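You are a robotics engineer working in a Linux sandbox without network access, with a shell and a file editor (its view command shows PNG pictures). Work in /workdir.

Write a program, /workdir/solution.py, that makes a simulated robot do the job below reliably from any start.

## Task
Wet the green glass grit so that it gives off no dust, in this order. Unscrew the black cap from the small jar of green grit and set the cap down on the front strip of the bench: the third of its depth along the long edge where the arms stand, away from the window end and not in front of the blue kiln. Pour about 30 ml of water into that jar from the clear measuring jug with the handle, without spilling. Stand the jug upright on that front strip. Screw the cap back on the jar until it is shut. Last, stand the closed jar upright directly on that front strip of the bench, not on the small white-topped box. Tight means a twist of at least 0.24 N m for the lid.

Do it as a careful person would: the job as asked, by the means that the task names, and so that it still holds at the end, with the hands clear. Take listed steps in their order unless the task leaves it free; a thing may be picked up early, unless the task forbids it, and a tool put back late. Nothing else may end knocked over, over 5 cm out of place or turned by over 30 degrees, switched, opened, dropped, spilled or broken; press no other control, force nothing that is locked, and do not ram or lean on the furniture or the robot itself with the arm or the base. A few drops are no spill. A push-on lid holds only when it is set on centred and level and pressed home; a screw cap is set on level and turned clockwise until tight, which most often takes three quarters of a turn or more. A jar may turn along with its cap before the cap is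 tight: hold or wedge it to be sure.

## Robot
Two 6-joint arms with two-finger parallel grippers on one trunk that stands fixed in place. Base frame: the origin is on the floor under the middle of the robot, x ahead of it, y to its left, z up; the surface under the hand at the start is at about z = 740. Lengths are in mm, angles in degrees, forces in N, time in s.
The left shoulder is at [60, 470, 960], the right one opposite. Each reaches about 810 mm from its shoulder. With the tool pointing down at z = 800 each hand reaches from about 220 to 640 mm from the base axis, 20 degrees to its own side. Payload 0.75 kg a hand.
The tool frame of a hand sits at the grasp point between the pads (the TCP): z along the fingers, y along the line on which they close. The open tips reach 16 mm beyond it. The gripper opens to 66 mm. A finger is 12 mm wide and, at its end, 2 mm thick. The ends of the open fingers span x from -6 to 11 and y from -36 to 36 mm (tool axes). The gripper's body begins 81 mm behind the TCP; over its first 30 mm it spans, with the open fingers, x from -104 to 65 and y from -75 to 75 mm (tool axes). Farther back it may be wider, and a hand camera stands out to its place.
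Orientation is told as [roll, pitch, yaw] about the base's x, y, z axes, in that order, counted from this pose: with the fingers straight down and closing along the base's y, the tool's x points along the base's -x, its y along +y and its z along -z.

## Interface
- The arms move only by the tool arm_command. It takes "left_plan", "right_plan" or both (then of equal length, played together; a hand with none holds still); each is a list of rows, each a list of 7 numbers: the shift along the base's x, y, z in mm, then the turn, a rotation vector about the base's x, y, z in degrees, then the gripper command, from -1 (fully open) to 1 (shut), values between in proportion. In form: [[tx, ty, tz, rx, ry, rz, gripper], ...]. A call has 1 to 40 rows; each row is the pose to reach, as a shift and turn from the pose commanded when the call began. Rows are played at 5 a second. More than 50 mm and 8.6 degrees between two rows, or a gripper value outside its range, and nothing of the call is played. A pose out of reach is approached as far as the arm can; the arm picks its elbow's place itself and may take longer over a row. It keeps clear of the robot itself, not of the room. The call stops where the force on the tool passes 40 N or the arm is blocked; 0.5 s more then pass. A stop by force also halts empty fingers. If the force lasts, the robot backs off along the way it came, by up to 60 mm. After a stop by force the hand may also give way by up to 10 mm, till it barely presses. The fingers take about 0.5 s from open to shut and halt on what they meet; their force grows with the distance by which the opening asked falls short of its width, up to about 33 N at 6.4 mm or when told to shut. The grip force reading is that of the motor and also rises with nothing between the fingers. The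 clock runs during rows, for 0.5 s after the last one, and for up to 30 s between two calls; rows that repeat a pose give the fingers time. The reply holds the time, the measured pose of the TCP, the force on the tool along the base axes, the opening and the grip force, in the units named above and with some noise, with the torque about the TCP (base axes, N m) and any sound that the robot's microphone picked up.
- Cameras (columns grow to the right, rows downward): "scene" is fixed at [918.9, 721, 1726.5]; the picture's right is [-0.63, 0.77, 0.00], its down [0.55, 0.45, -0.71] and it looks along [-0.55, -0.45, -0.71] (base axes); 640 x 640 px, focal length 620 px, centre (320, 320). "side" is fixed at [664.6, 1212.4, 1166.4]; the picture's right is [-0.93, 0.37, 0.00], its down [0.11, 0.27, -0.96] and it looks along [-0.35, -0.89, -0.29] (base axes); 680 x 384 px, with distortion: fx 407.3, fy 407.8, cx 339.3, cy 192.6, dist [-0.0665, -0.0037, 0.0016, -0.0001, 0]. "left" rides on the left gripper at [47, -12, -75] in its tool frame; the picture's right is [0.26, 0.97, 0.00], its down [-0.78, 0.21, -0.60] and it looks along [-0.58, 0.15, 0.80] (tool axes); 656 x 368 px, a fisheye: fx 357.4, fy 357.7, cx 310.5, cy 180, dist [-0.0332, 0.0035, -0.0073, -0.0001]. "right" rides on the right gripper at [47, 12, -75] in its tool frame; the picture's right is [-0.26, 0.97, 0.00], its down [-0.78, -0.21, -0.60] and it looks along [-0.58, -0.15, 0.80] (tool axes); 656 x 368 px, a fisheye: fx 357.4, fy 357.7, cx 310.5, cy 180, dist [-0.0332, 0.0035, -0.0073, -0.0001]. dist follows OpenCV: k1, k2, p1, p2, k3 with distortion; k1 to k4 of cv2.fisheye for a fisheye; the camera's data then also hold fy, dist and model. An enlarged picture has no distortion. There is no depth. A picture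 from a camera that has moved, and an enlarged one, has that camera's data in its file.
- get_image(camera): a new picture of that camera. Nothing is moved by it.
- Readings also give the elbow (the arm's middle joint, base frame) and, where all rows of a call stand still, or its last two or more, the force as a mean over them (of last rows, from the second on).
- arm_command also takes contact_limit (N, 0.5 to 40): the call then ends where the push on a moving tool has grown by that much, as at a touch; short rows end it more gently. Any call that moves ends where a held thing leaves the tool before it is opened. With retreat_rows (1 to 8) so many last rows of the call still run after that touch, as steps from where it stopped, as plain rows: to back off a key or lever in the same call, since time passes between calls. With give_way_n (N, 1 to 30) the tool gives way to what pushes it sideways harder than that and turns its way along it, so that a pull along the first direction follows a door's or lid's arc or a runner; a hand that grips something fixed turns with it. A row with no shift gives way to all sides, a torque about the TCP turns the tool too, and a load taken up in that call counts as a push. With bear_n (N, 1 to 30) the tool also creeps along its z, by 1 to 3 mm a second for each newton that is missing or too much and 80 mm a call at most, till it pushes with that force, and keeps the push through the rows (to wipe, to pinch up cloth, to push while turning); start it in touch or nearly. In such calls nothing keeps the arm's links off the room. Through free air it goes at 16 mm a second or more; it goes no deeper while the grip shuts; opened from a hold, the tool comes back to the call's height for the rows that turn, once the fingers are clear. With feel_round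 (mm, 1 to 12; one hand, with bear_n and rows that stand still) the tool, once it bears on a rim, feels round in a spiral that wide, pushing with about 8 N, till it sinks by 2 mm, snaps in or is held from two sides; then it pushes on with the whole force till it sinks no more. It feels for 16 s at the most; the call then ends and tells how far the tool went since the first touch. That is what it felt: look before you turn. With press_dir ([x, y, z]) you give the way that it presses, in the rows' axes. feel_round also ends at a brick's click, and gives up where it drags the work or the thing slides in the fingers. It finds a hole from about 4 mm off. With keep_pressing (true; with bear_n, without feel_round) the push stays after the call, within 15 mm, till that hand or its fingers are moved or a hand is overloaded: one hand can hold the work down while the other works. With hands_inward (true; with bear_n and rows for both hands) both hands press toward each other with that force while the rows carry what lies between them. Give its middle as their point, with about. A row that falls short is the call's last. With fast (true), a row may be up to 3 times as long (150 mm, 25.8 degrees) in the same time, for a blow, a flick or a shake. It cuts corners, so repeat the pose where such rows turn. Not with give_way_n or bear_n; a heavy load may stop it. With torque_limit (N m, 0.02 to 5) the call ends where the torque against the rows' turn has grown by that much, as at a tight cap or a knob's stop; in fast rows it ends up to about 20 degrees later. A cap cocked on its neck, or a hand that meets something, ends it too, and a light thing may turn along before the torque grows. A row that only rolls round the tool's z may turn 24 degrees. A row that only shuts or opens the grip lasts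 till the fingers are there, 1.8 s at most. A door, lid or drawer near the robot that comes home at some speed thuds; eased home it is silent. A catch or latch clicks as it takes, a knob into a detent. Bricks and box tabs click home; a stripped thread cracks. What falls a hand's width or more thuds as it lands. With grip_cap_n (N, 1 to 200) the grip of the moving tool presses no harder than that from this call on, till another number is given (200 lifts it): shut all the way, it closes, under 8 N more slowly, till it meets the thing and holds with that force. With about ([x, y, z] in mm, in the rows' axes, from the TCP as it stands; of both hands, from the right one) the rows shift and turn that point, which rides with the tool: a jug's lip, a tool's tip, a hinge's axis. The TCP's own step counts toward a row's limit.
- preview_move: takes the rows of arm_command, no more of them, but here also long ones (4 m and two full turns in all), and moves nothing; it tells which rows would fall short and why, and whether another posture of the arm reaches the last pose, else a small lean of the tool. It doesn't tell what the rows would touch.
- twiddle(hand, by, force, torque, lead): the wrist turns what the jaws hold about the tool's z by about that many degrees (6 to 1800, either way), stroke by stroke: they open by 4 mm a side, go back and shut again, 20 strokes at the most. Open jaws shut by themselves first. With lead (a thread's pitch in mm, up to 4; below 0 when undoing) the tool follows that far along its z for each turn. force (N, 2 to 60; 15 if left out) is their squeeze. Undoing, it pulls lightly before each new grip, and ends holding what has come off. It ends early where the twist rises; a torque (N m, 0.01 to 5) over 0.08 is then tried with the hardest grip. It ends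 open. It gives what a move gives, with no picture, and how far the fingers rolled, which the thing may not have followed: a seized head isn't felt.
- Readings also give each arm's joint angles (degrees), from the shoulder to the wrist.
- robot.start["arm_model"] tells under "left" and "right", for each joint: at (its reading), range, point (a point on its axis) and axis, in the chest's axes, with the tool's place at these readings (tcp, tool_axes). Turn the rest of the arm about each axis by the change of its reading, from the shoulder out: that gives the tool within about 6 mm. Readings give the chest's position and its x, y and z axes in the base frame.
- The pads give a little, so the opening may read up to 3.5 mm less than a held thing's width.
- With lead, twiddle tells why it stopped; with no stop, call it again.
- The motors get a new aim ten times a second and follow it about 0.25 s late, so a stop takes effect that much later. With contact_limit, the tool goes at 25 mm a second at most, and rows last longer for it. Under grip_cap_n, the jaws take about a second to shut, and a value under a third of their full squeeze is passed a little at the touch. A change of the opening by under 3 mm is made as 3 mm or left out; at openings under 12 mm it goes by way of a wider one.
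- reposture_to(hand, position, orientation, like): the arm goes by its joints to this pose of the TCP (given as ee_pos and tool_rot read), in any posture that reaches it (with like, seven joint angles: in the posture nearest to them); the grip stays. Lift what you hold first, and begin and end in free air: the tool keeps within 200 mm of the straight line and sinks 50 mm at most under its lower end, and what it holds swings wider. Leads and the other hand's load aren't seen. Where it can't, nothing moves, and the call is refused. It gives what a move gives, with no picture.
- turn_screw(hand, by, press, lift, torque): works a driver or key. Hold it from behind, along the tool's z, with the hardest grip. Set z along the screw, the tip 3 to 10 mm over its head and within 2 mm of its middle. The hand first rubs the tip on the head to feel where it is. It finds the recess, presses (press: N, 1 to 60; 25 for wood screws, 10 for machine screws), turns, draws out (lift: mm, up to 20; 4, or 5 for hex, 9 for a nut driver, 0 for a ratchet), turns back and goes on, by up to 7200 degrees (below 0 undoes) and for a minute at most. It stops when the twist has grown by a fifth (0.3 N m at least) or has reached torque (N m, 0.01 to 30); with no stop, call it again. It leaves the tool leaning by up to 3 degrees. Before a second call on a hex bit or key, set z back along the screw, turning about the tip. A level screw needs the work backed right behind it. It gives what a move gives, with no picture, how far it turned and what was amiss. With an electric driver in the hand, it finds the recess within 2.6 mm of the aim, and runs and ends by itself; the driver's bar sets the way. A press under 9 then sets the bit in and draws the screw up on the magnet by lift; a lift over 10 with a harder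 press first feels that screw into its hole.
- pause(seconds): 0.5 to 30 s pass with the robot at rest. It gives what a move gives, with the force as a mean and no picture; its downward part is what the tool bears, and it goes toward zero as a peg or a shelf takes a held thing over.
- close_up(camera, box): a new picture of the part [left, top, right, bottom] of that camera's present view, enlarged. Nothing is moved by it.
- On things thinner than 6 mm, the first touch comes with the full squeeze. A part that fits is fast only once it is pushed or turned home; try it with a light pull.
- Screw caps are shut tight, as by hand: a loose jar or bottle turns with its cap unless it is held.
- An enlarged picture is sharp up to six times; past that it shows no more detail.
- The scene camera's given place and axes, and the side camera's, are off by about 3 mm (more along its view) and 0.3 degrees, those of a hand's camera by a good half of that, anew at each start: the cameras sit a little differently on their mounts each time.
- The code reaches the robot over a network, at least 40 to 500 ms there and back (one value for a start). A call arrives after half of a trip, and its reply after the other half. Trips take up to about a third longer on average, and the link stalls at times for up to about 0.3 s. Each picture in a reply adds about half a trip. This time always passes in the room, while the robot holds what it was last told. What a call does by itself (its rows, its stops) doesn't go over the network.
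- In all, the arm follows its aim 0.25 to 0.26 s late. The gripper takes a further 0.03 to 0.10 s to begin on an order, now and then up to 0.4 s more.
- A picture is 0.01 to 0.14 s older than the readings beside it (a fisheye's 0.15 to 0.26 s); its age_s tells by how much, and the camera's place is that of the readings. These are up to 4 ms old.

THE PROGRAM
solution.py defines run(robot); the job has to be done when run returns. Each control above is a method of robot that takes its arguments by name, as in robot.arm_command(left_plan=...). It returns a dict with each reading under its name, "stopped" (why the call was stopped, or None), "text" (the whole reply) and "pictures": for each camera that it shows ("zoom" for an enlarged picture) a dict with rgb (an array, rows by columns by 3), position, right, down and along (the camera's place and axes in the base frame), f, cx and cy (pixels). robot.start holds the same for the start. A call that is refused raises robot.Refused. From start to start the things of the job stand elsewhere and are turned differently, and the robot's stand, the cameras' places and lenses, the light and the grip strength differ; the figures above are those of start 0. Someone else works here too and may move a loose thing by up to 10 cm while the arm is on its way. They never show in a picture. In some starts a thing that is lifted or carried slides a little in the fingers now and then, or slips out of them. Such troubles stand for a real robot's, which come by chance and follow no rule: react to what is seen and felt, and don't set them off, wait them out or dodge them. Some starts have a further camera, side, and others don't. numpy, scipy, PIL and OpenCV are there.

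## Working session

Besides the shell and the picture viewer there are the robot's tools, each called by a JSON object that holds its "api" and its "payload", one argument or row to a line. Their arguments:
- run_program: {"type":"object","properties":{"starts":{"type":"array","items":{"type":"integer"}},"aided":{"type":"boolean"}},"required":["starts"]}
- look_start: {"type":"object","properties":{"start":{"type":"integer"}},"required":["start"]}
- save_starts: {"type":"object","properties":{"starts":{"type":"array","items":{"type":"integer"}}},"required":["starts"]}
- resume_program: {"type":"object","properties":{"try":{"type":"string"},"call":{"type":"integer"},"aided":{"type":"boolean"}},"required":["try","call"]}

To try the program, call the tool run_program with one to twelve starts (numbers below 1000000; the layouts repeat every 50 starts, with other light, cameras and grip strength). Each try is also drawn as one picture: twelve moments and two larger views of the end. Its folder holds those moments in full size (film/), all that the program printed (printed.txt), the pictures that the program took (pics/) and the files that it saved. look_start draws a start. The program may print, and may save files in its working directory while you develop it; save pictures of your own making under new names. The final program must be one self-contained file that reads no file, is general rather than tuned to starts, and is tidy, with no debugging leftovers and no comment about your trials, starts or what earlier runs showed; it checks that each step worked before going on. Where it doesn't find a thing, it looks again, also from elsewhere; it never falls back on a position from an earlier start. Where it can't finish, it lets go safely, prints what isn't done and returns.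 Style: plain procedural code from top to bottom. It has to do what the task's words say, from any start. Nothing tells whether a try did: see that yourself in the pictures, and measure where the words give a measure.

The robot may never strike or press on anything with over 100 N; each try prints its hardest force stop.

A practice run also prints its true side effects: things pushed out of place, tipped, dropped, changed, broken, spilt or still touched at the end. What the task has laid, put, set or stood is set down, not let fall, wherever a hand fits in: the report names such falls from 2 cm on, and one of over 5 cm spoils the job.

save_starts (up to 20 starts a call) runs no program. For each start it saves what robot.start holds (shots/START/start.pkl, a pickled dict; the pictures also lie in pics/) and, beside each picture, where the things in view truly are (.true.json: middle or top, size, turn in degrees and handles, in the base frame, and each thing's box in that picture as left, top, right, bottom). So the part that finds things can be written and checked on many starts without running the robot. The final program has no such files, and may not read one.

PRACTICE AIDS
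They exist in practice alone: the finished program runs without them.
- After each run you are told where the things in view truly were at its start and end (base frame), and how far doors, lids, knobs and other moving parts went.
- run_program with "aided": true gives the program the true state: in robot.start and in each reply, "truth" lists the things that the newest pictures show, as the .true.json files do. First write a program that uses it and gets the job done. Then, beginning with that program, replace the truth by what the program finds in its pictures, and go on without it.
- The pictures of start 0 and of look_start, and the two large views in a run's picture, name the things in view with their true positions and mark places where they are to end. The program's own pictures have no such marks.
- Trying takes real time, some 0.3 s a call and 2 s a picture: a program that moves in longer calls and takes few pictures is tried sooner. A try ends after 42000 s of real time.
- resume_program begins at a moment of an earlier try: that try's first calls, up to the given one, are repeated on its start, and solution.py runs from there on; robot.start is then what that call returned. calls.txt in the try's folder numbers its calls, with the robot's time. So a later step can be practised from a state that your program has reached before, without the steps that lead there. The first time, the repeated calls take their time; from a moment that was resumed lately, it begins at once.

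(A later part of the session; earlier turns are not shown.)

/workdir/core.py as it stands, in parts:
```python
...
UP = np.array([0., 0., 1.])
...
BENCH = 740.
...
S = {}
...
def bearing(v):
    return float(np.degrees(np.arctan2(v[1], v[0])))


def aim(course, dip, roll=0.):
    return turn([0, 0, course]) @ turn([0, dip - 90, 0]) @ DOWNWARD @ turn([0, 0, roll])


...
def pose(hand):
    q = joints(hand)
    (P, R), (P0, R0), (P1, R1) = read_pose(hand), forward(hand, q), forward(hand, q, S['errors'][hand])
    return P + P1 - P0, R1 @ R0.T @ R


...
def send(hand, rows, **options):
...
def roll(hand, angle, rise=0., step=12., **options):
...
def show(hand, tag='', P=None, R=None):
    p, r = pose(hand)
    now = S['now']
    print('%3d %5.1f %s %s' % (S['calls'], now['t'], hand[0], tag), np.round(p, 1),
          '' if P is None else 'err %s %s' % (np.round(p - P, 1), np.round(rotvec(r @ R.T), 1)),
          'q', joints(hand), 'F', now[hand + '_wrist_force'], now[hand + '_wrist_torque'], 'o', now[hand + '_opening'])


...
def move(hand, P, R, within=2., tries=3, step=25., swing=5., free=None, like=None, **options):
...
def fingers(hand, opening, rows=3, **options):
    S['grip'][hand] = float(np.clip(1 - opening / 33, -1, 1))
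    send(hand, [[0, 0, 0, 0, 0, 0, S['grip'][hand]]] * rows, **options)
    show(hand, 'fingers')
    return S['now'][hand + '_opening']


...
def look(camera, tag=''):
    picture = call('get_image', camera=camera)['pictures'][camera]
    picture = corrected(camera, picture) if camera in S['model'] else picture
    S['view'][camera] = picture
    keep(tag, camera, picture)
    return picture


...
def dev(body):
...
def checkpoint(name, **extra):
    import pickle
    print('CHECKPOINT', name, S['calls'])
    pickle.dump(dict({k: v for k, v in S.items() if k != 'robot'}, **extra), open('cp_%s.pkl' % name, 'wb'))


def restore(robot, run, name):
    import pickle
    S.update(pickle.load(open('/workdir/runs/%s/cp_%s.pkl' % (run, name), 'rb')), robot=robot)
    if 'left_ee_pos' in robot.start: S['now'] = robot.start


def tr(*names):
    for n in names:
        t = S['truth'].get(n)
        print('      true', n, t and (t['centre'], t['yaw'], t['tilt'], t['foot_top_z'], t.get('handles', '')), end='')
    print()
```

```bash
cd /workdir && ls && cat core.py
```

```text
__pycache__
ana1.py
ana2.py
ana3.py
cal.pkl
core.py
lib.py
pics
runs
sheet.py
shots
solution.py
start0
view
vis.py
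import cv2
import numpy as np
from scipy.optimize import least_squares
from scipy.spatial.transform import Rotation

UP = np.array([0., 0., 1.])
DOWNWARD = np.diag([-1., 1., -1.])
JOINTS = [0, 1, 3, 4, 5, 6]
BENCH = 740.
BOX_TOP = BENCH + 66
S = {}
LOG = []


def turn(vector):
    return Rotation.from_rotvec(np.array(vector, float), degrees=True).as_matrix()


def rotvec(matrix):
    return Rotation.from_matrix(matrix).as_rotvec(degrees=True)


def norm(v):
    return float(np.linalg.norm(v))


def heading(degrees):
    return np.array([np.cos(np.radians(degrees)), np.sin(np.radians(degrees)), 0.])


def bearing(v):
    return float(np.degrees(np.arctan2(v[1], v[0])))


def aim(course, dip, roll=0.):
    return turn([0, 0, course]) @ turn([0, dip - 90, 0]) @ DOWNWARD @ turn([0, 0, roll])


def forward(hand, q, errors=None):
    model = S['model'][hand]
    if errors is not None:
        q = q + errors[:6]
    steps = Rotation.from_rotvec(model['axis'] * (q - model['at'])[:, None], degrees=True).as_matrix()
    R, t = np.eye(3), np.zeros(3)
    for step, point in zip(steps, model['point']):
        t = t + R @ (point - step @ point)
        R = R @ step
    P, R = R @ model['tcp'] + t, R @ model['tool']
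    if errors is not None:
        P = P + R @ errors[6:9] + errors[9:]
    return P, R


def joints(hand):
    return np.array(S['now'][hand + '_joint angles'])[JOINTS]


def read_pose(hand):
    now = S['now']
    return (np.array(now[hand + '_ee_pos']),
            Rotation.from_euler('xyz', now[hand + '_tool_rot'], degrees=True).as_matrix() @ DOWNWARD)


def pose(hand):
    q = joints(hand)
    (P, R), (P0, R0), (P1, R1) = read_pose(hand), forward(hand, q), forward(hand, q, S['errors'][hand])
    return P + P1 - P0, R1 @ R0.T @ R


def inverse(hand, P, R, seed=None, free=None, like=None):
    low, high = S['model'][hand]['range'].T + np.array([[5.], [-5.]])
    seed = np.clip(joints(hand) if seed is None else seed, low + .1, high - .1)

    def miss(q):
        p, r = forward(hand, q, S['errors'][hand])
        twist = rotvec(r @ R.T)
        if free is not None:
            twist = twist - free * (twist @ free) * .999
        return np.r_[p - P, 4 * twist, [] if like is None else .05 * (q[3] - like)]
    fit = least_squares(miss, seed, bounds=(low, high), xtol=1e-5, max_nfev=60)
    return fit.x, norm(fit.fun[:6])


def call(control, **arguments):
    reply = getattr(S['robot'], control)(**arguments)
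    if 'left_ee_pos' in reply:
        S['now'] = reply
    if 'truth' in reply:
        S['truth'] = {t['name']: t for t in reply['truth'][::-1]}
    if control not in ('get_image', 'close_up'):
        std = ('left_', 'right_', 'chest', 't:')
        extra = [l for l in reply['text'].split('\n') if not l.startswith(std) and 'joints allow' not in l]
        if extra or reply['stopped']:
            print('   >>', control, extra or reply['stopped'])
    S['calls'] += 1
    return reply


def play(hand, path, still=0, **options):
    P0, R0 = read_pose(hand)
    rows = [[*map(float, P - P0), *map(float, rotvec(R @ R0.T)), S['grip'][hand]] for P, R in path]
    return send(hand, rows + rows[-1:] * still, **options)


def send(hand, rows, **options):
    reply = call('arm_command', **{hand + '_plan': rows}, **options)
    if not reply['stopped']:
        S['aimed'][hand] = turn(rows[-1][3:6]) @ S['aimed'][hand]
    elif 'measured one' in reply['stopped']:
        S['aimed'][hand] = read_pose(hand)[1]
    return reply


def roll(hand, angle, rise=0., step=12., **options):
    axis, n = S['aimed'][hand][:, 2], int(np.ceil(abs(angle) / step))
    before = joints(hand)[5]
    rows = [[0, 0, rise * k / n, *map(float, axis * angle * k / n), S['grip'][hand]] for k in range(1, n + 1)]
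    reply = send(hand, rows, **options)
    show(hand, 'roll')
    return reply


def line(hand, q, step=25., swing=5.):
    (P0, R0), (P1, R1) = read_pose(hand), forward(hand, q)
    Pq, Rq = forward(hand, joints(hand))
    twist = rotvec(R1 @ R0.T)
    n = int(min(38, max(1, np.ceil(norm(P1 - P0) / step), np.ceil(norm(twist) / swing))))
    return [(P0 + (P1 - P0) * k / n, turn(twist * k / n) @ R0) for k in range(1, n + 1)]


def arc(hand, q, step=35., swing=6.):
    q0 = joints(hand)
    fine = [forward(hand, q0 + (q - q0) * s) for s in np.linspace(0, 1, 21)]
    n = max(max(norm(a[0] - b[0]) / step, norm(rotvec(a[1] @ b[1].T)) / swing) for a, b in zip(fine, fine[1:]))
    n = int(np.ceil(20 * n + .01))
    return [forward(hand, q0 + (q - q0) * k / n) for k in range(1, n + 1)]


def show(hand, tag='', P=None, R=None):
    p, r = pose(hand)
    now = S['now']
    print('%3d %5.1f %s %s' % (S['calls'], now['t'], hand[0], tag), np.round(p, 1),
          '' if P is None else 'err %s %s' % (np.round(p - P, 1), np.round(rotvec(r @ R.T), 1)),
          'q', joints(hand), 'F', now[hand + '_wrist_force'], now[hand + '_wrist_torque'], 'o', now[hand + '_opening'])


def travel(hand, q):
    while True:
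        path = arc(hand, q)
        reply = play(hand, path[:38])
        show(hand, 'travel')
        if len(path) <= 38 or reply['stopped']:
            return reply


def move(hand, P, R, within=2., tries=3, step=25., swing=5., free=None, like=None, **options):
    for k in range(tries):
        q, miss = inverse(hand, P, R, free=free, like=like)
        if miss > 2: print('  miss', miss)
        reply = play(hand, line(hand, q, step, swing), **options)
        show(hand, 'move', P, R)
        if reply['stopped'] or norm(pose(hand)[0] - P) < within:
            break
    return reply


def fingers(hand, opening, rows=3, **options):
    S['grip'][hand] = float(np.clip(1 - opening / 33, -1, 1))
    send(hand, [[0, 0, 0, 0, 0, 0, S['grip'][hand]]] * rows, **options)
    show(hand, 'fingers')
    return S['now'][hand + '_opening']


def project(picture, points):
    d = (points - picture['position']) @ np.array([picture['right'], picture['down'], picture['along']]).T
    x, y, z = d[..., 0], d[..., 1], d[..., 2]
    if picture.get('model') == 'fisheye':
        r, k = np.hypot(x, y) + 1e-9, picture['dist']
        t = np.minimum(np.arctan2(r, z), 1.4)
        scale = t * (1 + k[0] * t ** 2 + k[1] * t ** 4 + k[2] * t ** 6 + k[3] * t ** 8) / r
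    else:
        scale = 1 / np.maximum(z, 1.)
    return np.stack([picture['cx'] + picture['f'] * x * scale,
                     picture['cy'] + picture.get('fy', picture['f']) * y * scale], -1)


def sample(image, uv):
    flat = uv.reshape(-1, 2).astype(np.float32) - .5
    grid = np.resize(flat, (len(flat) // 1024 + 1, 1024, 2))
    values = cv2.remap(image, grid, None, cv2.INTER_LINEAR, borderMode=cv2.BORDER_REPLICATE)
    return values.reshape((-1,) + image.shape[2:])[:len(flat)].reshape(uv.shape[:-1] + image.shape[2:])


def shifted(picture, shift, R, about):
    return dict(picture, position=about + shift + R @ (picture['position'] - about),
                **{axis: R @ picture[axis] for axis in ('right', 'down', 'along')})


def corrected(hand, picture):
    (P0, R0), (P1, R1) = read_pose(hand), pose(hand)
    return shifted(picture, P1 - P0, R1 @ R0.T, P0)


def keep(tag, camera, picture):
    LOG.append(dict(tag=tag, camera=camera, call=S['calls'], picture=picture, truth=S.get('truth'), errors=dict(S['errors']), box=S.get('box'),
                    now={k: v for k, v in S['now'].items() if k not in ('pictures', 'truth')}, poses={h: pose(h) for h in ('left', 'right')}))


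def look(camera, tag=''):
    picture = call('get_image', camera=camera)['pictures'][camera]
    picture = corrected(camera, picture) if camera in S['model'] else picture
    S['view'][camera] = picture
    keep(tag, camera, picture)
    return picture


def zoom(camera, point, radius, tag=''):
    view = S['view'][camera]
    if camera in S['model']:
        P, R = pose(camera)
        view = dict(view, position=P + R @ S['mount'][camera][0], **dict(zip(('right', 'down', 'along'), S['mount'][camera][1] @ R.T)))
    size = np.array(view['rgb'].shape[1::-1])
    half = radius * view['f'] / norm(point - view['position'])
    middle = np.clip(project(view, point), 10, size - 10)
    box = np.r_[np.maximum(middle - half, 0), np.minimum(middle + half, size)]
    picture = call('close_up', camera=camera, box=box.tolist())['pictures']['zoom']
    picture = corrected(camera, picture) if camera in S['model'] else picture
    keep(tag, camera + '_zoom', picture)
    return picture


def box_outline(box):
    t = np.linspace(-.92, .92, 24)
    points = [[55 * s, 85 * a, 0] for s in (1, -1) for a in t] + [[55 * a, 85 * s, 0] for s in (1, -1) for a in t]
    outward = np.repeat([[1., 0, 0], [-1, 0, 0], [0, 1, 0], [0, -1, 0]], len(t), 0)
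    R = turn([0, 0, box[2]])
    return np.array(points) @ R.T + [box[0], box[1], BOX_TOP], outward @ R.T


def inside(picture, uv, margin=3):
    return ((uv > margin) & (uv < np.array(picture['rgb'].shape[1::-1]) - margin)).all(-1)


def sight_box(hand, picture, spread):
    points, outward = box_outline(S['box'])
    white = picture['rgb'].min(2).astype(np.float32)
    soft = cv2.GaussianBlur(white, (0, 0), 2)
    tcp = pose(hand)[0]
    camera = lambda x: shifted(picture, x[:3], turn(x[3:]), tcp)
    offsets = np.arange(-spread, spread + .1, .75)
    shifts = np.stack(np.meshgrid(offsets, offsets), -1).reshape(-1, 1, 2) * picture['f'] / 57.3
    best = (-1e9, None)
    for roll in np.arange(-spread, spread + .1, 2.):
        view = shifted(picture, 0, turn(roll * picture['along']), picture['position'])
        score = np.minimum(sample(soft, project(view, points - 5 * outward) + shifts)
                           - sample(soft, project(view, points + 5 * outward) + shifts), 80).mean(1)
        if score.max() > best[0]:
            best = (score.max(), project(view, points) + shifts[score.argmax()])
    prior = lambda x: x * np.repeat([.02, .03], 3)
    x = least_squares(lambda x: np.r_[(project(camera(x), points) - best[1]).ravel() * .05, prior(x) * 3], np.zeros(6)).x
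    for reach in (14, 7, 3, 2):
        view = camera(x)
        uv = project(view, points)
        along = project(view, points + np.cross(UP, outward)) - uv
        n = along[:, ::-1] * [1, -1] / np.linalg.norm(along, axis=1)[:, None]
        n *= np.sign(((project(view, points + outward) - uv) * n).sum(1))[:, None]
        s = np.arange(-reach, reach + .01, .25)
        profile = lambda d: sample(white, uv[:, None] + n[:, None] * (s + d)[:, None])
        level = np.percentile(sample(white, project(view, points - 6 * outward)), 80)
        drop = (profile(-.8) - profile(.8)) * (profile(-3) > .72 * level) * (profile(2.5) < .93 * profile(-3))
        edge = uv + n * s[drop.argmax(1)][:, None]
        good = (drop.max(1) > .06 * level) & inside(picture, edge)
        miss = lambda x: ((project(camera(x), points) - edge) * n).sum(1)[good]
        fit = least_squares(lambda x: np.r_[miss(x), prior(x)], x, loss='cauchy', f_scale=reach / 4)
        x = fit.x
    good[good] = abs(miss(x)) < .8
    print('   box', hand, np.round(x, 1), good.reshape(4, -1).sum(1))
    if good.reshape(4, -1).sum(1).min() < 7 or good.sum() < 50:
        return None
    P, R = pose(hand)
    P0, R0 = forward(hand, joints(hand), S['errors'][hand])
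    S['sights'][hand].append((joints(hand), P0 + x[:3], turn(x[3:]) @ R0))
    return camera(x)


def calibrate(hand):
    spread = np.array([.7, .7, .7, 3, 2, 5, 4, 4, 4, 6, 6, 4])
    sights = S['sights'][hand][-10:]

    def miss(errors):
        terms = [errors / spread]
        for k, (q, P, R) in enumerate(sights):
            p, r = forward(hand, q, errors)
            terms.append(np.r_[(p - P) / 2, rotvec(r @ R.T) / .4] * (4 if k == len(sights) - 1 else 1))
        return np.concatenate(terms)
    S['errors'][hand] = least_squares(miss, S['errors'][hand]).x


def orient(hand, tag='orient'):
    picture = look(hand, tag)
    view = sight_box(hand, picture, 4 if S['sights'][hand] else 12)
    if view is not None:
        calibrate(hand)
    return view


def begin(robot):
    start = robot.start
    S.update(robot=robot, now=start, model={}, mount={}, view=dict(start['pictures']), calls=0, errors={}, sights={}, grip={}, aimed={h: DOWNWARD for h in ('left', 'right')})
    chest = np.array(start['chest position'])
    for hand, model in start['arm_model'].items():
        axis = np.array(model['axis'])[JOINTS]
        S['model'][hand] = dict(axis=axis / np.linalg.norm(axis, axis=1)[:, None], at=np.array(model['at'])[JOINTS],
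                                point=np.array(model['point'])[JOINTS] + chest, range=np.array(model['range'])[JOINTS],
                                tcp=model['tcp'] + chest, tool=Rotation.from_matrix(np.array(model['tool_axes']).T).as_matrix())
        picture, (P, R) = start['pictures'][hand], read_pose(hand)
        S['mount'][hand] = (R.T @ (picture['position'] - P), np.array([picture[k] for k in ('right', 'down', 'along')]) @ R)
        S['errors'][hand], S['sights'][hand], S['grip'][hand] = np.zeros(12), [], -1.
    if 'truth' in start:
        S['truth'] = {t['name']: t for t in start['truth'][::-1]}


def dev(body):
    import sys, pickle, traceback
    np.set_printoptions(precision=1, suppress=True, linewidth=250)
    out, sys.stdout = sys.stdout, open('out.txt', 'w')
    try:
        body()
    except Exception:
        traceback.print_exc(file=sys.stdout)
        traceback.print_exc(file=out)
    sys.stdout.flush(); sys.stdout = out
    pickle.dump(LOG, open('log.pkl', 'wb'))
    pickle.dump({k: v for k, v in S.items() if k != 'robot'}, open('state.pkl', 'wb'))


def checkpoint(name, **extra):
    import pickle
    print('CHECKPOINT', name, S['calls'])
    pickle.dump(dict({k: v for k, v in S.items() if k != 'robot'}, **extra), open('cp_%s.pkl' % name, 'wb'))


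def restore(robot, run, name):
    import pickle
    S.update(pickle.load(open('/workdir/runs/%s/cp_%s.pkl' % (run, name), 'rb')), robot=robot)
    if 'left_ee_pos' in robot.start: S['now'] = robot.start


def tr(*names):
    for n in names:
        t = S['truth'].get(n)
        print('      true', n, t and (t['centre'], t['yaw'], t['tilt'], t['foot_top_z'], t.get('handles', '')), end='')
    print()
```

```bash
cd /workdir && cat solution.py && cat vis.py && cat sheet.py && cat lib.py && ls runs
```

```text
import sys; sys.path.insert(0,'/workdir')
from core import *
def run(robot):
    begin(robot); dev(body)
def body():
    jar=np.array([*S['truth']['green frit jar']['centre'][:2],BOX_TOP]); S['box']=np.r_[jar[:2],0]
    J=S['truth']['measuring jug']
    sh={'left':np.array([60,470,0]),'right':np.array([60,-470,0])}
    cr=bearing(jar-sh['right']); cl=bearing(jar-sh['left'])
    move('right',jar+[0,0,250]-120*heading(cr),aim(cr,90),tries=1); orient('right')
    R=aim(cl,22,180); G=jar+[0,0,37]
    q,m=inverse('left',G-90*R[:,2]+[0,0,120],R,seed=np.array([60,30,80,-25,-15,-155.]),free=UP,like=-25); print(q,m)
    travel('left',q); orient('left')
    move('left',G-90*R[:,2]+[0,0,20],R,free=UP,like=-25); orient('left')
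    R=aim(bearing(pose('left')[1][:,2]),22,180)
    move('left',G-45*R[:,2],R,free=UP,like=-25)
    move('left',G,R,step=12,free=UP,like=-25)
    fingers('left',0,rows=6)
    C=jar+[0,0,80]; Rr=aim(cr,90)
    move('right',C+[0,0,90],Rr,tries=1)
    roll('right',150,step=20); Rr=aim(cr,90,150)
    move('right',C+[0,0,60],Rr,tries=1)
    move('right',C+[0,0,25],Rr)
    move('right',C,Rr,step=10)
    fingers('right',0,rows=6); look('left'); tr('lid','green frit jar')
    checkpoint('grip',jar=jar,J=J)
    for k in range(5):
        roll('right',-60,rise=.5); tr('lid','green frit jar')
    look('left')
    P,Rr=pose('right')
    move('right',P+[0,0,12],Rr,tries=1); look('left');  tr('lid','green frit jar')
    return
    move('right',P+[0,0,25],Rr,tries=1); look('left');  tr('lid','green frit jar')
    move('right',P+[0,0,50],Rr,tries=1); look('left'); look('right'); tr('lid','green frit jar')
    D=jar+[0,-165,0]; D[2]=P[2]+30
    move('right',D,Rr,tries=1)
    D[2]=BENCH+35; move('right',D,Rr,tries=2)
    D[2]=BENCH+5; move('right',D,Rr,tries=1,contact_limit=4,step=5); look('right'); tr('lid')
    fingers('right',66); look('right'); tr('lid')
    D[2]=1000;  move('right',D,Rr,tries=1)
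    fingers('left',66)
    move('left',G-90*R[:,2]+[0,0,20],R,free=UP,like=-25,tries=1); look('left'); tr('green frit jar')
    move('left',G-90*R[:,2]+[0,0,160],R,free=UP,like=-25,tries=1)
    checkpoint('open',jar=jar,J=J)
from lib import *
from ana1 import samp, moved
def field(p,blur=1.0):
    g=cv2.GaussianBlur(np.log(p['rgb'].astype(np.float32)+15),(0,0),.9)
    gx,gy=cv2.Sobel(g,-1,1,0),cv2.Sobel(g,-1,0,1)
    xx,yy,xy=(gx*gx).sum(2),(gy*gy).sum(2),(gx*gy).sum(2)
    n=xx+yy+5*np.median(xx+yy)+1e-6
    return cv2.GaussianBlur(np.dstack([(xx-yy)/n,2*xy/n]),(0,0),blur)
def normals(p,P,T):
    uv=proj(p,P); t=proj(p,P+.3*T)-uv; t/=np.linalg.norm(t,axis=-1,keepdims=True)+1e-9
    return uv,np.stack([t[...,1],-t[...,0]],-1)
def resp(F,uv,n):
    f=samp(F,uv); return f[...,0]*(n[...,0]**2-n[...,1]**2)+f[...,1]*2*n[...,0]*n[...,1]
def fit(pics,model,x,reaches=(12,6,3,2),prior=None):
    Fs=[field(p) for p in pics]
    for reach in reaches:
        obs=[]
        for i,(p,F) in enumerate(zip(pics,Fs)):
            P,T=model(x,i); uv,n=normals(p,P,T); s=np.arange(-reach,reach+.01,.25)
            r=resp(F,uv[:,None]+n[:,None]*s[:,None],n[:,None])
            k=(r*np.exp(-.5*(s/reach)**2)).argmax(1); w=np.clip(r[np.arange(len(k)),k]-.1,0,1)
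            obs.append((uv+n*s[k][:,None],n,w))
        def f(x):
            o=[((proj(p,model(x,i)[0])-e)*n).sum(1)*w**.5 for i,(p,(e,n,w)) in enumerate(zip(pics,obs))]
            return np.concatenate(o+([prior(x)] if prior else []))
        x=least_squares(f,x,loss='cauchy',f_scale=reach/4).x
    return x
def draw(p,P,col=(0,255,0),im=None):
    im=p['rgb'][...,::-1].copy() if im is None else im
    for u,v in proj(p,P).reshape(-1,2):
        if 0<=u<im.shape[1] and 0<=v<im.shape[0]: im[int(v),int(u)]=col; im[int(v),max(0,int(u)-1)]=col
    return im
def ring(r,z,a):
    return np.c_[r*np.cos(a),r*np.sin(a),z+0*a],np.c_[-np.sin(a),np.cos(a),0*a]
import sys,pickle,cv2
from lib import montage
def sheet(run,sel=None,cols=3,size=520,out='view/a.png'):
    L=pickle.load(open(f'runs/{run}/log.pkl','rb')); ims=[]
    for i,e in enumerate(L):
        if sel is not None and not sel(i,e): continue
        im=e['picture']['rgb'][...,::-1].copy(); cv2.putText(im,f"{i} c{e['call']} {e['camera']} {e['tag']}",(4,20),0,.7,(0,255,255),2); ims.append(im)
    montage(ims,cols,out,size)
if __name__=='__main__':
    run=sys.argv[1]; sel=eval('lambda i,e:'+(sys.argv[2] if len(sys.argv)>2 else 'True'))
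    sheet(run,sel,*[int(a) for a in sys.argv[3:5]])
import numpy as np, cv2
from scipy.spatial.transform import Rotation as Rot
from scipy.optimize import least_squares
R0=np.diag([-1.,1.,-1.])
def rv(v): return Rot.from_rotvec(np.asarray(v,float),degrees=True).as_matrix()
def vr(R): return Rot.from_matrix(R).as_rotvec(degrees=True)
def pose(r,h): return np.array(r[h+'_ee_pos'],float), Rot.from_euler('xyz',r[h+'_tool_rot'],degrees=True).as_matrix()@R0
def rpy(R): return Rot.from_matrix(R@R0).as_euler('xyz',degrees=True)
def axes(p): return np.array([p['right'],p['down'],p['along']],float)
def proj(p,P):
    d=(np.asarray(P,float)-p['position'])@axes(p).T
    x,y,z=d[...,0],d[...,1],d[...,2]
    m=p.get('model')
    if m=='fisheye':
        r=np.hypot(x,y)+1e-9; t=np.arctan2(r,z); k=p['dist']
        td=t*(1+k[0]*t**2+k[1]*t**4+k[2]*t**6+k[3]*t**8); a,b=x*td/r,y*td/r
    else:
        a,b=x/z,y/z
        if m=='radial':
            k=p['dist']; r2=a*a+b*b; g=1+k[0]*r2+k[1]*r2*r2+k[4]*r2**3
            a,b=a*g+2*k[2]*a*b+k[3]*(r2+2*a*a), b*g+k[2]*(r2+2*b*b)+2*k[3]*a*b
    return np.stack([p['cx']+p['f']*a,p['cy']+p.get('fy',p['f'])*b],-1)
def ray(p,uv):
    uv=np.asarray(uv,float); a=(uv[...,0]-p['cx'])/p['f']; b=(uv[...,1]-p['cy'])/p.get('fy',p['f'])
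    m=p.get('model')
    if m=='fisheye':
        td=np.hypot(a,b)+1e-9; t=td.copy(); k=p['dist']
        for _ in range(8): t=td/(1+k[0]*t**2+k[1]*t**4+k[2]*t**6+k[3]*t**8)
        d=np.stack([a/td*np.sin(t),b/td*np.sin(t),np.cos(t)],-1)
    else:
        if m=='radial':
            k=p['dist']; a0,b0=a,b
            for _ in range(8):
                r2=a*a+b*b; g=1+k[0]*r2+k[1]*r2*r2+k[4]*r2**3
                a,b=(a0-2*k[2]*a*b-k[3]*(r2+2*a*a))/g,(b0-k[2]*(r2+2*b*b)-2*k[3]*a*b)/g
        d=np.stack([a,b,np.ones_like(a)],-1)
    d=d@axes(p); return d/np.linalg.norm(d,axis=-1,keepdims=True)
def hit(p,uv,z):
    d=ray(p,uv); return p['position']+d*((z-p['position'][2])/d[...,2])[...,None]
def fk(M,q,links=False):
    R=np.eye(3); t=np.zeros(3); pts=[]
    for a,c,q0,q1 in zip(M['axis'],M['point'],M['at'],q):
        c=np.array(c); pts.append(R@c+t)
        if not np.any(a): continue
        a=np.array(a)/np.linalg.norm(a); Q=rv(a*(q1-q0)); t=t+R@(c-Q@c); R=R@Q
    P=R@M['tcp']+t+[0,0,960]; T=R@np.array(M['tool_axes']).T
    return (P,T,np.array(pts)+[0,0,960]) if links else (P,T)
def ik(M,P,R,q0=None):
    idx=[0,1,3,4,5,6]; q0=np.array(M['at'] if q0 is None else q0,float); rg=np.array(M['range'])[idx]
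    def full(x): q=np.zeros(7); q[idx]=x; return q
    def f(x):
        p,T=fk(M,full(x)); return np.r_[p-P,3*vr(T@R.T)]
    s=least_squares(f,np.clip(q0[idx],rg[:,0]+.1,rg[:,1]-.1),bounds=(rg[:,0],rg[:,1]))
    return full(s.x),np.linalg.norm(s.fun)
def tool(head,down,roll=0):
    """heading of the fingers, their dip below level, roll about them (0: camera below/behind)"""
    return rv([0,0,head])@rv([0,down-90,0])@R0@rv([0,0,roll])
def loadpic(path):
    import json
    p=json.load(open(path[:-4]+'.json'))
    for k in ('position','right','down','along','dist'):
        if k in p: p[k]=np.array(p[k],float)
    p['rgb']=cv2.imread(path)[...,::-1].copy(); return p
def montage(ims,cols,path,size=None):
    ims=[cv2.imread(i) if isinstance(i,str) else i for i in ims]
    if size: ims=[cv2.resize(i,None,fx=size/i.shape[1],fy=size/i.shape[1],interpolation=cv2.INTER_AREA if size<i.shape[1] else cv2.INTER_CUBIC) for i in ims]
    w=max(i.shape[1] for i in ims); rows=[]
    for k in range(0,len(ims),cols):
        row=ims[k:k+cols]; h=max(i.shape[0] for i in row); o=np.zeros((h,w*cols,3),np.uint8)
        for j,i in enumerate(row): o[:i.shape[0],j*w:j*w+i.shape[1]]=i if i.ndim==3 else i[...,None]
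        rows.append(o)
    cv2.imwrite(path,np.vstack(rows))
class Bot:
    def __init__(s,robot):
        s.robot=robot; s.r=robot.start; s.grip={'left':-1,'right':-1}; s.log=[]
        s.cmd={h:pose(s.r,h) for h in ('left','right')}
    def pose(s,h): return pose(s.r,h)
    def shift(s,h,d=(0,0,0),turn=(0,0,0),step=30,dstep=6,hold=0,grip=None,ease=True,**kw):
        if grip is not None: s.grip[h]=grip
        d=np.array(d,float); turn=np.array(turn,float)
        n=int(max(1,np.ceil(np.linalg.norm(d)/step),np.ceil(np.linalg.norm(turn)/dstep)))
        if n>40-hold:
            s.shift(h,d/2,turn/2,step,dstep,0,**kw); return s.shift(h,d/2,turn/2,step,dstep,hold,**kw)
        rows=[[*map(float,d*k/n),*map(float,turn*k/n),s.grip[h]] for k in range(1,n+1)]
        s.r=s.robot.arm_command(**{h+'_plan':rows+[rows[-1]]*hold},**kw)
        s.cmd[h]=(s.cmd[h][0]+d,rv(turn)@s.cmd[h][1])
        if s.r['stopped']: print('STOP',s.r['stopped'])
        return s.r
    def go(s,h,P,R,fix=1,tol=1.0,**kw):
        for i in range(fix+1):
            p,T=s.pose(h); d=np.array(P)-p; t=vr(R@T.T)
            if i and np.linalg.norm(d)<tol and np.linalg.norm(t)<.5: break
            s.shift(h,d,t,**kw)
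            p,T=s.pose(h)
            print(h,i,'err',np.round(p-P,1),np.round(vr(T@R.T),1),'sag',np.round(p-s.cmd[h][0],1),np.round(vr(T@s.cmd[h][1].T),1),'q',s.r[h+'_joint angles'],'F',s.r[h+'_wrist_force'])
            if s.r['stopped']: break
    def pic(s,c,tag=None):
        r=s.robot.get_image(camera=c); p=r['pictures'][c]; s.log.append((tag,c,p,{k:v for k,v in s.r.items() if k not in('pictures','truth')},r.get('truth'))); return p
    def zoom(s,c,P,half,tag=None):
        p=s.last(c); u,v=proj(p,P); h=half*p['f']/np.linalg.norm(np.array(P)-p['position'])
        H,W=p['rgb'].shape[:2]
        r=s.robot.close_up(camera=c,box=[float(max(0,u-h)),float(max(0,v-h)),float(min(W,u+h)),float(min(H,v+h))]); z=r['pictures']['zoom']
        s.log.append((tag,c+'_zoom',z,{k:v for k,v in s.r.items() if k not in('pictures','truth')},r.get('truth'))); return z
    def last(s,c):
        p=dict(s.robot.start['pictures'][c]) if c in s.robot.start['pictures'] else None
        if c in('left','right'):
            P,R=s.pose(c); k=1 if c=='right' else -1
            A=np.array([[-.2588*k,.9659,0],[-.7766,-.2081*k,-.5946],[-.5743,-.1539*k,.8040]])@R.T
            p.update(position=P+R@[47,12*k,-75],right=A[0],down=A[1],along=A[2])
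        return p
    def save(s,name='log.pkl'):
        import pickle; pickle.dump((s.robot.start,s.log),open(name,'wb'))
003_start0
004_start0
004_start7
005_start0
005_start3
005_start7
006_start14
006_start20
006_start29
007_start0
008_start34
009_start34
```

View /workdir/start0/pics/000_scene.png

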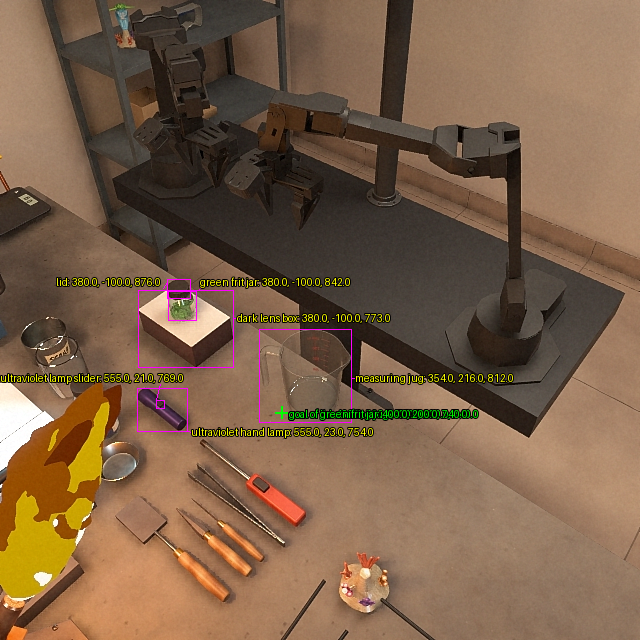

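```bash
cd /workdir && ls runs/009_start34 runs/009_start34/film && cat runs/009_start34/out.txt && cat runs/009_start34/calls.txt && nproc && free -g
```

```text
runs/009_start34:
calls.txt
cp_grip.pkl
film
film.png
log.pkl
out.txt
pics
printed.txt
solution.py
state.pkl

runs/009_start34/film:
00_0s.png
01_11s.png
02_11s.png
03_16s.png
04_22s.png
05_22s.png
06_27s.png
07_27s.png
08_33s.png
09_38s.png
10_38s.png
11_39s.png
  1   2.4 r move [ 295.9 -232.5 1052.7] err [ 0.8  2.4 -3.3] [-0.6  1.6 -0.2] q [44.8 -3.7 95.8  0.7 89.4 -0.1] F [10.8, 12.3, 6.0] [-0.37, 0.2, -0.04] o 66.0
   box right [ 3.4  1.4  2.2 -1.2 -0.5  0.8] [17 22 23 24]
[  61.7   21.8   97.1  -25.    -7.6 -156.5] 0.009754579243163674
  3  10.8 l travel [ 358.4  -62.2 1003.7]  q [  61.7   20.6   91.9  -20.2    8.6 -133.2] F [-0.4, -3.4, 5.2] [0.36, 0.07, 0.09] o 66.0
  4  12.6 l travel [339.1 -76.2 995.1]  q [  61.8   21.8   97.3  -26.6   -7.7 -154.8] F [-1.4, -3.1, 4.9] [0.24, 0.1, 0.13] o 66.0
   box left [3.4 4.8 4.1 0.7 0.1 0.9] [24 24 24 19]
  6  14.4 l move [340.6 -75.2 896.8] err [-1.2  0.6  0. ] [ 0.1 -0.1 -7.4] q [  59.9   34.   100.5  -25.5  -24.9 -160.5] F [0.6, -3.0, 4.3] [0.26, 0.1, 0.14] o 66.0
   box left [-0.9 -0.4  3.9  0.4  0.2 -0.1] [ 6 24 17 10]
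  8  15.9 l move [ 364.8 -106.9  854.1] err [-1.   3.9 -5.7] [0.8 0.1 1.1] q [  59.8   44.7   88.8  -24.8  -23.1 -160.7] F [-8.2, 12.6, 6.2] [0.06, 0.03, 0.07] o 66.0
  9  16.9 l move [ 365.8 -109.6  858.4] err [-0.   1.1 -1.4] [0.  0.1 1.2] q [  59.8   44.7   88.2  -24.5  -23.2 -160.6] F [-7.2, 15.7, 5.6] [0.07, -0.01, 0.01] o 66.0
 10  18.3 l move [ 381.2 -149.8  843. ] err [ 1.2  0.2 -0. ] [-0.1 -0.2  1.9] q [  60.9   53.2   74.1  -26.3  -17.7 -157.7] F [-8.9, 19.1, 5.7] [-0.31, -0.02, -0.08] o 66.0
 11  20.3 l fingers [ 381.  -150.6  842.6]  q [  61.    53.3   73.8  -25.1  -17.5 -158.5] F [-5.8, 14.2, 6.1] [-0.33, -0.14, -0.21] o 48.2
 12  22.1 r move [ 374.6 -155.6  982.4] err [-5.4 -5.6  6.4] [ 0.3 -0.6  0.2] q [44.7 16.5 83.3  1.  79.2  0.2] F [-10.8, -11.1, -2.9] [-0.39, 0.23, -0.01] o 66.0
 13  24.2 r roll [ 377.5 -155.8  980.9]  q [ 44.9  17.2  82.4   0.5  79.2 150. ] F [-10.3, -11.0, -3.6] [0.24, -0.12, -0.01] o 66.0
 14  25.2 r move [ 381.3 -148.9  951.7] err [1.3 1.1 5.7] [ 0.3 -0.5 -0.2] q [ 44.9  20.   83.9   1.1  75.1 150.8] F [1.6, 1.6, 6.4] [-0.36, 0.21, 0.06] o 66.0
 15  26.2 r move [ 380.1 -150.1  909.8] err [ 0.1 -0.1 -1.2] [-0.1 -0.  -0.3] q [ 44.9  22.5  88.4   1.1  68.6 150.9] F [2.5, 1.4, 6.1] [-0.32, 0.27, 0.02] o 66.0
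 16  27.4 r move [ 379.8 -150.   885.3] err [-0.2  0.  -0.7] [-0.1  0.  -0.2] q [ 44.9  24.3  90.5   1.1  64.8 150.9] F [2.7, 1.4, 6.0] [-0.29, 0.28, -0.02] o 66.0
 17  29.4 r fingers [ 380.9 -150.8  884.8]  q [ 44.7  24.2  90.7   1.1  64.4 150.6] F [1.8, 1.0, 7.8] [-0.43, 0.17, 0.01] o 42.6
      true lid ([379.0, -152.0, 876.0], -90.0, 0, [869.0, 883.0], '')      true green frit jar ([379.0, -152.0, 842.0], -90.0, 0, [806.0, 879.0], '')
CHECKPOINT grip 18
 19  31.1 r roll [ 381.7 -149.7  884.1]  q [44.7 24.1 91.1  1.5 63.9 90.8] F [3.4, 3.7, 7.1] [-0.33, 0.17, -0.03] o 42.6
      true lid ([379.0, -151.0, 876.0], -30.0, 0, [869.0, 882.0], '')      true green frit jar ([379.0, -151.0, 842.0], -90.0, 0, [805.0, 878.0], '')
 20  32.6 r roll [ 381.8 -148.9  885.2]  q [44.3 23.8 91.3  2.  63.8 30.7] F [4.5, 2.1, 6.9] [0.03, 0.29, -0.11] o 42.6
      true lid ([380.0, -151.0, 877.0], 29.0, 1, [870.0, 884.0], '')      true green frit jar ([379.0, -151.0, 842.0], -90.0, 1, [805.0, 879.0], '')
 21  34.4 r roll [ 379.9 -149.1  885.7]  q [ 44.2  23.8  91.2   2.3  64.1 -29.7] F [-4.2, -5.4, 2.0] [0.45, -0.19, -0.11] o 42.6
      true lid ([379.0, -151.0, 878.0], 89.0, 0, [871.0, 884.0], '')      true green frit jar ([378.0, -151.0, 842.0], -91.0, 0, [805.0, 879.0], '')
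 22  36.1 r roll [ 378.3 -150.4  886.7]  q [ 44.2  24.   90.7   2.2  65.1 -89.4] F [-2.3, -2.3, 4.6] [-0.14, 0.39, -0.12] o 42.6
      true lid ([377.0, -152.0, 878.0], 149.0, 0, [872.0, 885.0], '')      true green frit jar ([377.0, -152.0, 842.0], -91.0, 0, [806.0, 879.0], '')
 23  37.7 r roll [ 378.9 -151.3  887.1]  q [  44.6   24.1   90.4    1.4   65.3 -148.8] F [-0.3, -3.9, 5.7] [-0.11, 0.3, -0.09] o 42.2
      true lid ([379.0, -152.0, 879.0], -148.0, 2, [872.0, 887.0], '')      true green frit jar ([378.0, -152.0, 843.0], -91.0, 2, [805.0, 880.0], '')
 25  38.6 r move [ 377.8 -152.3  889.3] err [-1.1 -0.9 -9.9] [-0.6  0.4  0.5] q [  44.6   24.1   90.     1.3   66.5 -149.1] F [-6.1, -6.5, -3.7] [0.33, -0.29, -0.08] o 42.6
      true lid ([377.0, -153.0, 881.0], -147.0, 2, [874.0, 889.0], '')      true green frit jar ([377.0, -153.0, 843.0], -91.0, 2, [805.0, 880.0], '')
1 2.4 s arm_command
2 2.5 s get_image
3 10.8 s arm_command
4 12.6 s arm_command
5 12.7 s get_image
6 14.4 s arm_command
7 14.5 s get_image
8 15.9 s arm_command
9 16.9 s arm_command
10 18.3 s arm_command
11 20.3 s arm_command
12 22.1 s arm_command
13 24.2 s arm_command
14 25.2 s arm_command
15 26.2 s arm_command
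16 27.4 s arm_command
17 29.4 s arm_command
18 29.5 s get_image
19 31.1 s arm_command
20 32.6 s arm_command
21 34.4 s arm_command
22 36.1 s arm_command
23 37.7 s arm_command
24 37.8 s get_image
25 38.6 s arm_command
26 38.6 s get_image
2
               total        used        free      shared  buff/cache   available
Mem:               3           0           3           0           0           3
Swap:              0           0           0
```

```bash
cd /workdir && cat > solution.py <<'EOF'
import sys; sys.path.insert(0,'/workdir')
from core import *
def run(robot):
    restore(robot,'009_start34','grip'); dev(body)
def body():
    jar=S['jar']; J=S['J']
    sh={'left':np.array([60,470,0]),'right':np.array([60,-470,0])}
    cr=bearing(jar-sh['right']); cl=bearing(jar-sh['left'])
    R=aim(bearing(pose('left')[1][:,2]),22,180); G=jar+[0,0,37]
    roll('right',-300,rise=3,step=20); tr('lid','green frit jar')
    P,Rr=pose('right')
    for k in range(4):
        send('right',[[0,0,8,0,0,0,1.]]); show('right'); show('left'); look('left');  tr('lid','green frit jar')
    move('right',P+[0,0,60],Rr,tries=1); look('left'); look('right'); tr('lid','green frit jar')
    D=jar+[0,-165,0]; D[2]=P[2]+40
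    move('right',D,Rr,tries=1,free=UP)
    D[2]=BENCH+35; move('right',D,Rr,tries=2,free=UP)
    D[2]=BENCH+12; move('right',D,Rr,tries=1,free=UP,step=8); tr('lid')
    for k in range(4):
        send('right',[[0,0,-3,0,0,0,1.]]*3); show('right'); tr('lid')
    fingers('right',66); look('right'); tr('lid')
    D[2]=1000;  move('right',D,Rr,tries=1,free=UP)
    fingers('left',66)
    move('left',G-90*R[:,2]+[0,0,20],R,free=UP,like=-25,tries=1); look('left'); tr('green frit jar')
    move('left',G-90*R[:,2]+[0,0,160],R,free=UP,like=-25,tries=1)
    checkpoint('open')
EOF
```

```text
(no output)
```

{"api": "resume_program", "payload": {
  "try": "009_start34",
  "call": 18,
  "aided": true
}}

```text
start 34: the program ran to its end; ended at 57 s after 27 calls; force stops 1, the hardest at 40 N; side effects: none; picture: runs/010_start34/film.png
truly, at the start (base frame, mm): green frit jar middle [380.0, -150.0, 842.0], turned -90.0 degrees; lid middle [380.0, -150.0, 876.0], turned -90.0 degrees; bench front strip top [400.0, 150.0, 740.0], turned -90.0 degrees; measuring jug middle [433.0, 250.0, 812.0], turned 62.0 degrees; dark lens box middle [380.0, -150.0, 773.0], turned -90.0 degrees; ultraviolet lamp slider middle [555.0, -29.0, 769.0], slid to -0.0 (shut 0.0, open 8.0); lid middle [635.0, -145.0, 810.0], turned -90.0 degrees; ultraviolet hand lamp middle [555.0, -27.0, 754.0], turned -90.0 degrees; lid middle [650.0, -80.0, 810.0], turned -90.0 degrees; quench jar middle [625.0, -230.0, 790.0], turned -90.0 degrees; coral frit jar middle [635.0, -145.0, 776.0], turned -90.0 degrees
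truly, at the end (base frame, mm): green frit jar middle [375.0, -152.0, 842.0], turned -90.0 degrees; lid middle [378.0, -319.0, 746.0], turned -147.0 degrees; bench front strip top [400.0, 150.0, 740.0], turned -90.0 degrees; measuring jug middle [433.0, 250.0, 812.0], turned 62.0 degrees; dark lens box middle [380.0, -150.0, 773.0], turned -90.0 degrees; cobalt rod end middle [576.0, -335.0, 747.0], turned -100.0 degrees; sea green rod end middle [592.0, -335.0, 747.0], turned -92.0 degrees; scrap glass tin middle [600.0, -335.0, 770.0], turned -90.0 degrees; quench jar middle [625.0, -230.0, 790.0], turned -90.0 degrees; lid middle [635.0, -145.0, 810.0], turned -90.0 degrees; coral frit jar middle [635.0, -145.0, 776.0], turned -90.0 degrees; ultraviolet lamp slider middle [555.0, -29.0, 769.0], slid to -0.0 (shut 0.0, open 8.0); ultraviolet hand lamp middle [555.0, -27.0, 754.0], turned -90.0 degrees; lid middle [650.0, -80.0, 810.0], turned -90.0 degrees; cobalt frit jar middle [650.0, -80.0, 776.0], turned -90.0 degrees; kiln rod flap middle [634.0, -600.0, 843.0], turned to -0.0 degrees (shut 0.0, open 120.0)
truly, parts that move: ultraviolet lamp slider slides from 0 (shut) to 8 (open) mm: -0 at the start, -0 to -0 on the way, -0 at the end; lighter button slides from 0 (shut) to 6 (open) mm: -0 at the start, -0 to -0 on the way, -0 at the end; kiln rod flap turns from 0 (shut) to 120 (open) degrees: -0 at the start, -0 to -0 on the way, -0 at the end
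```

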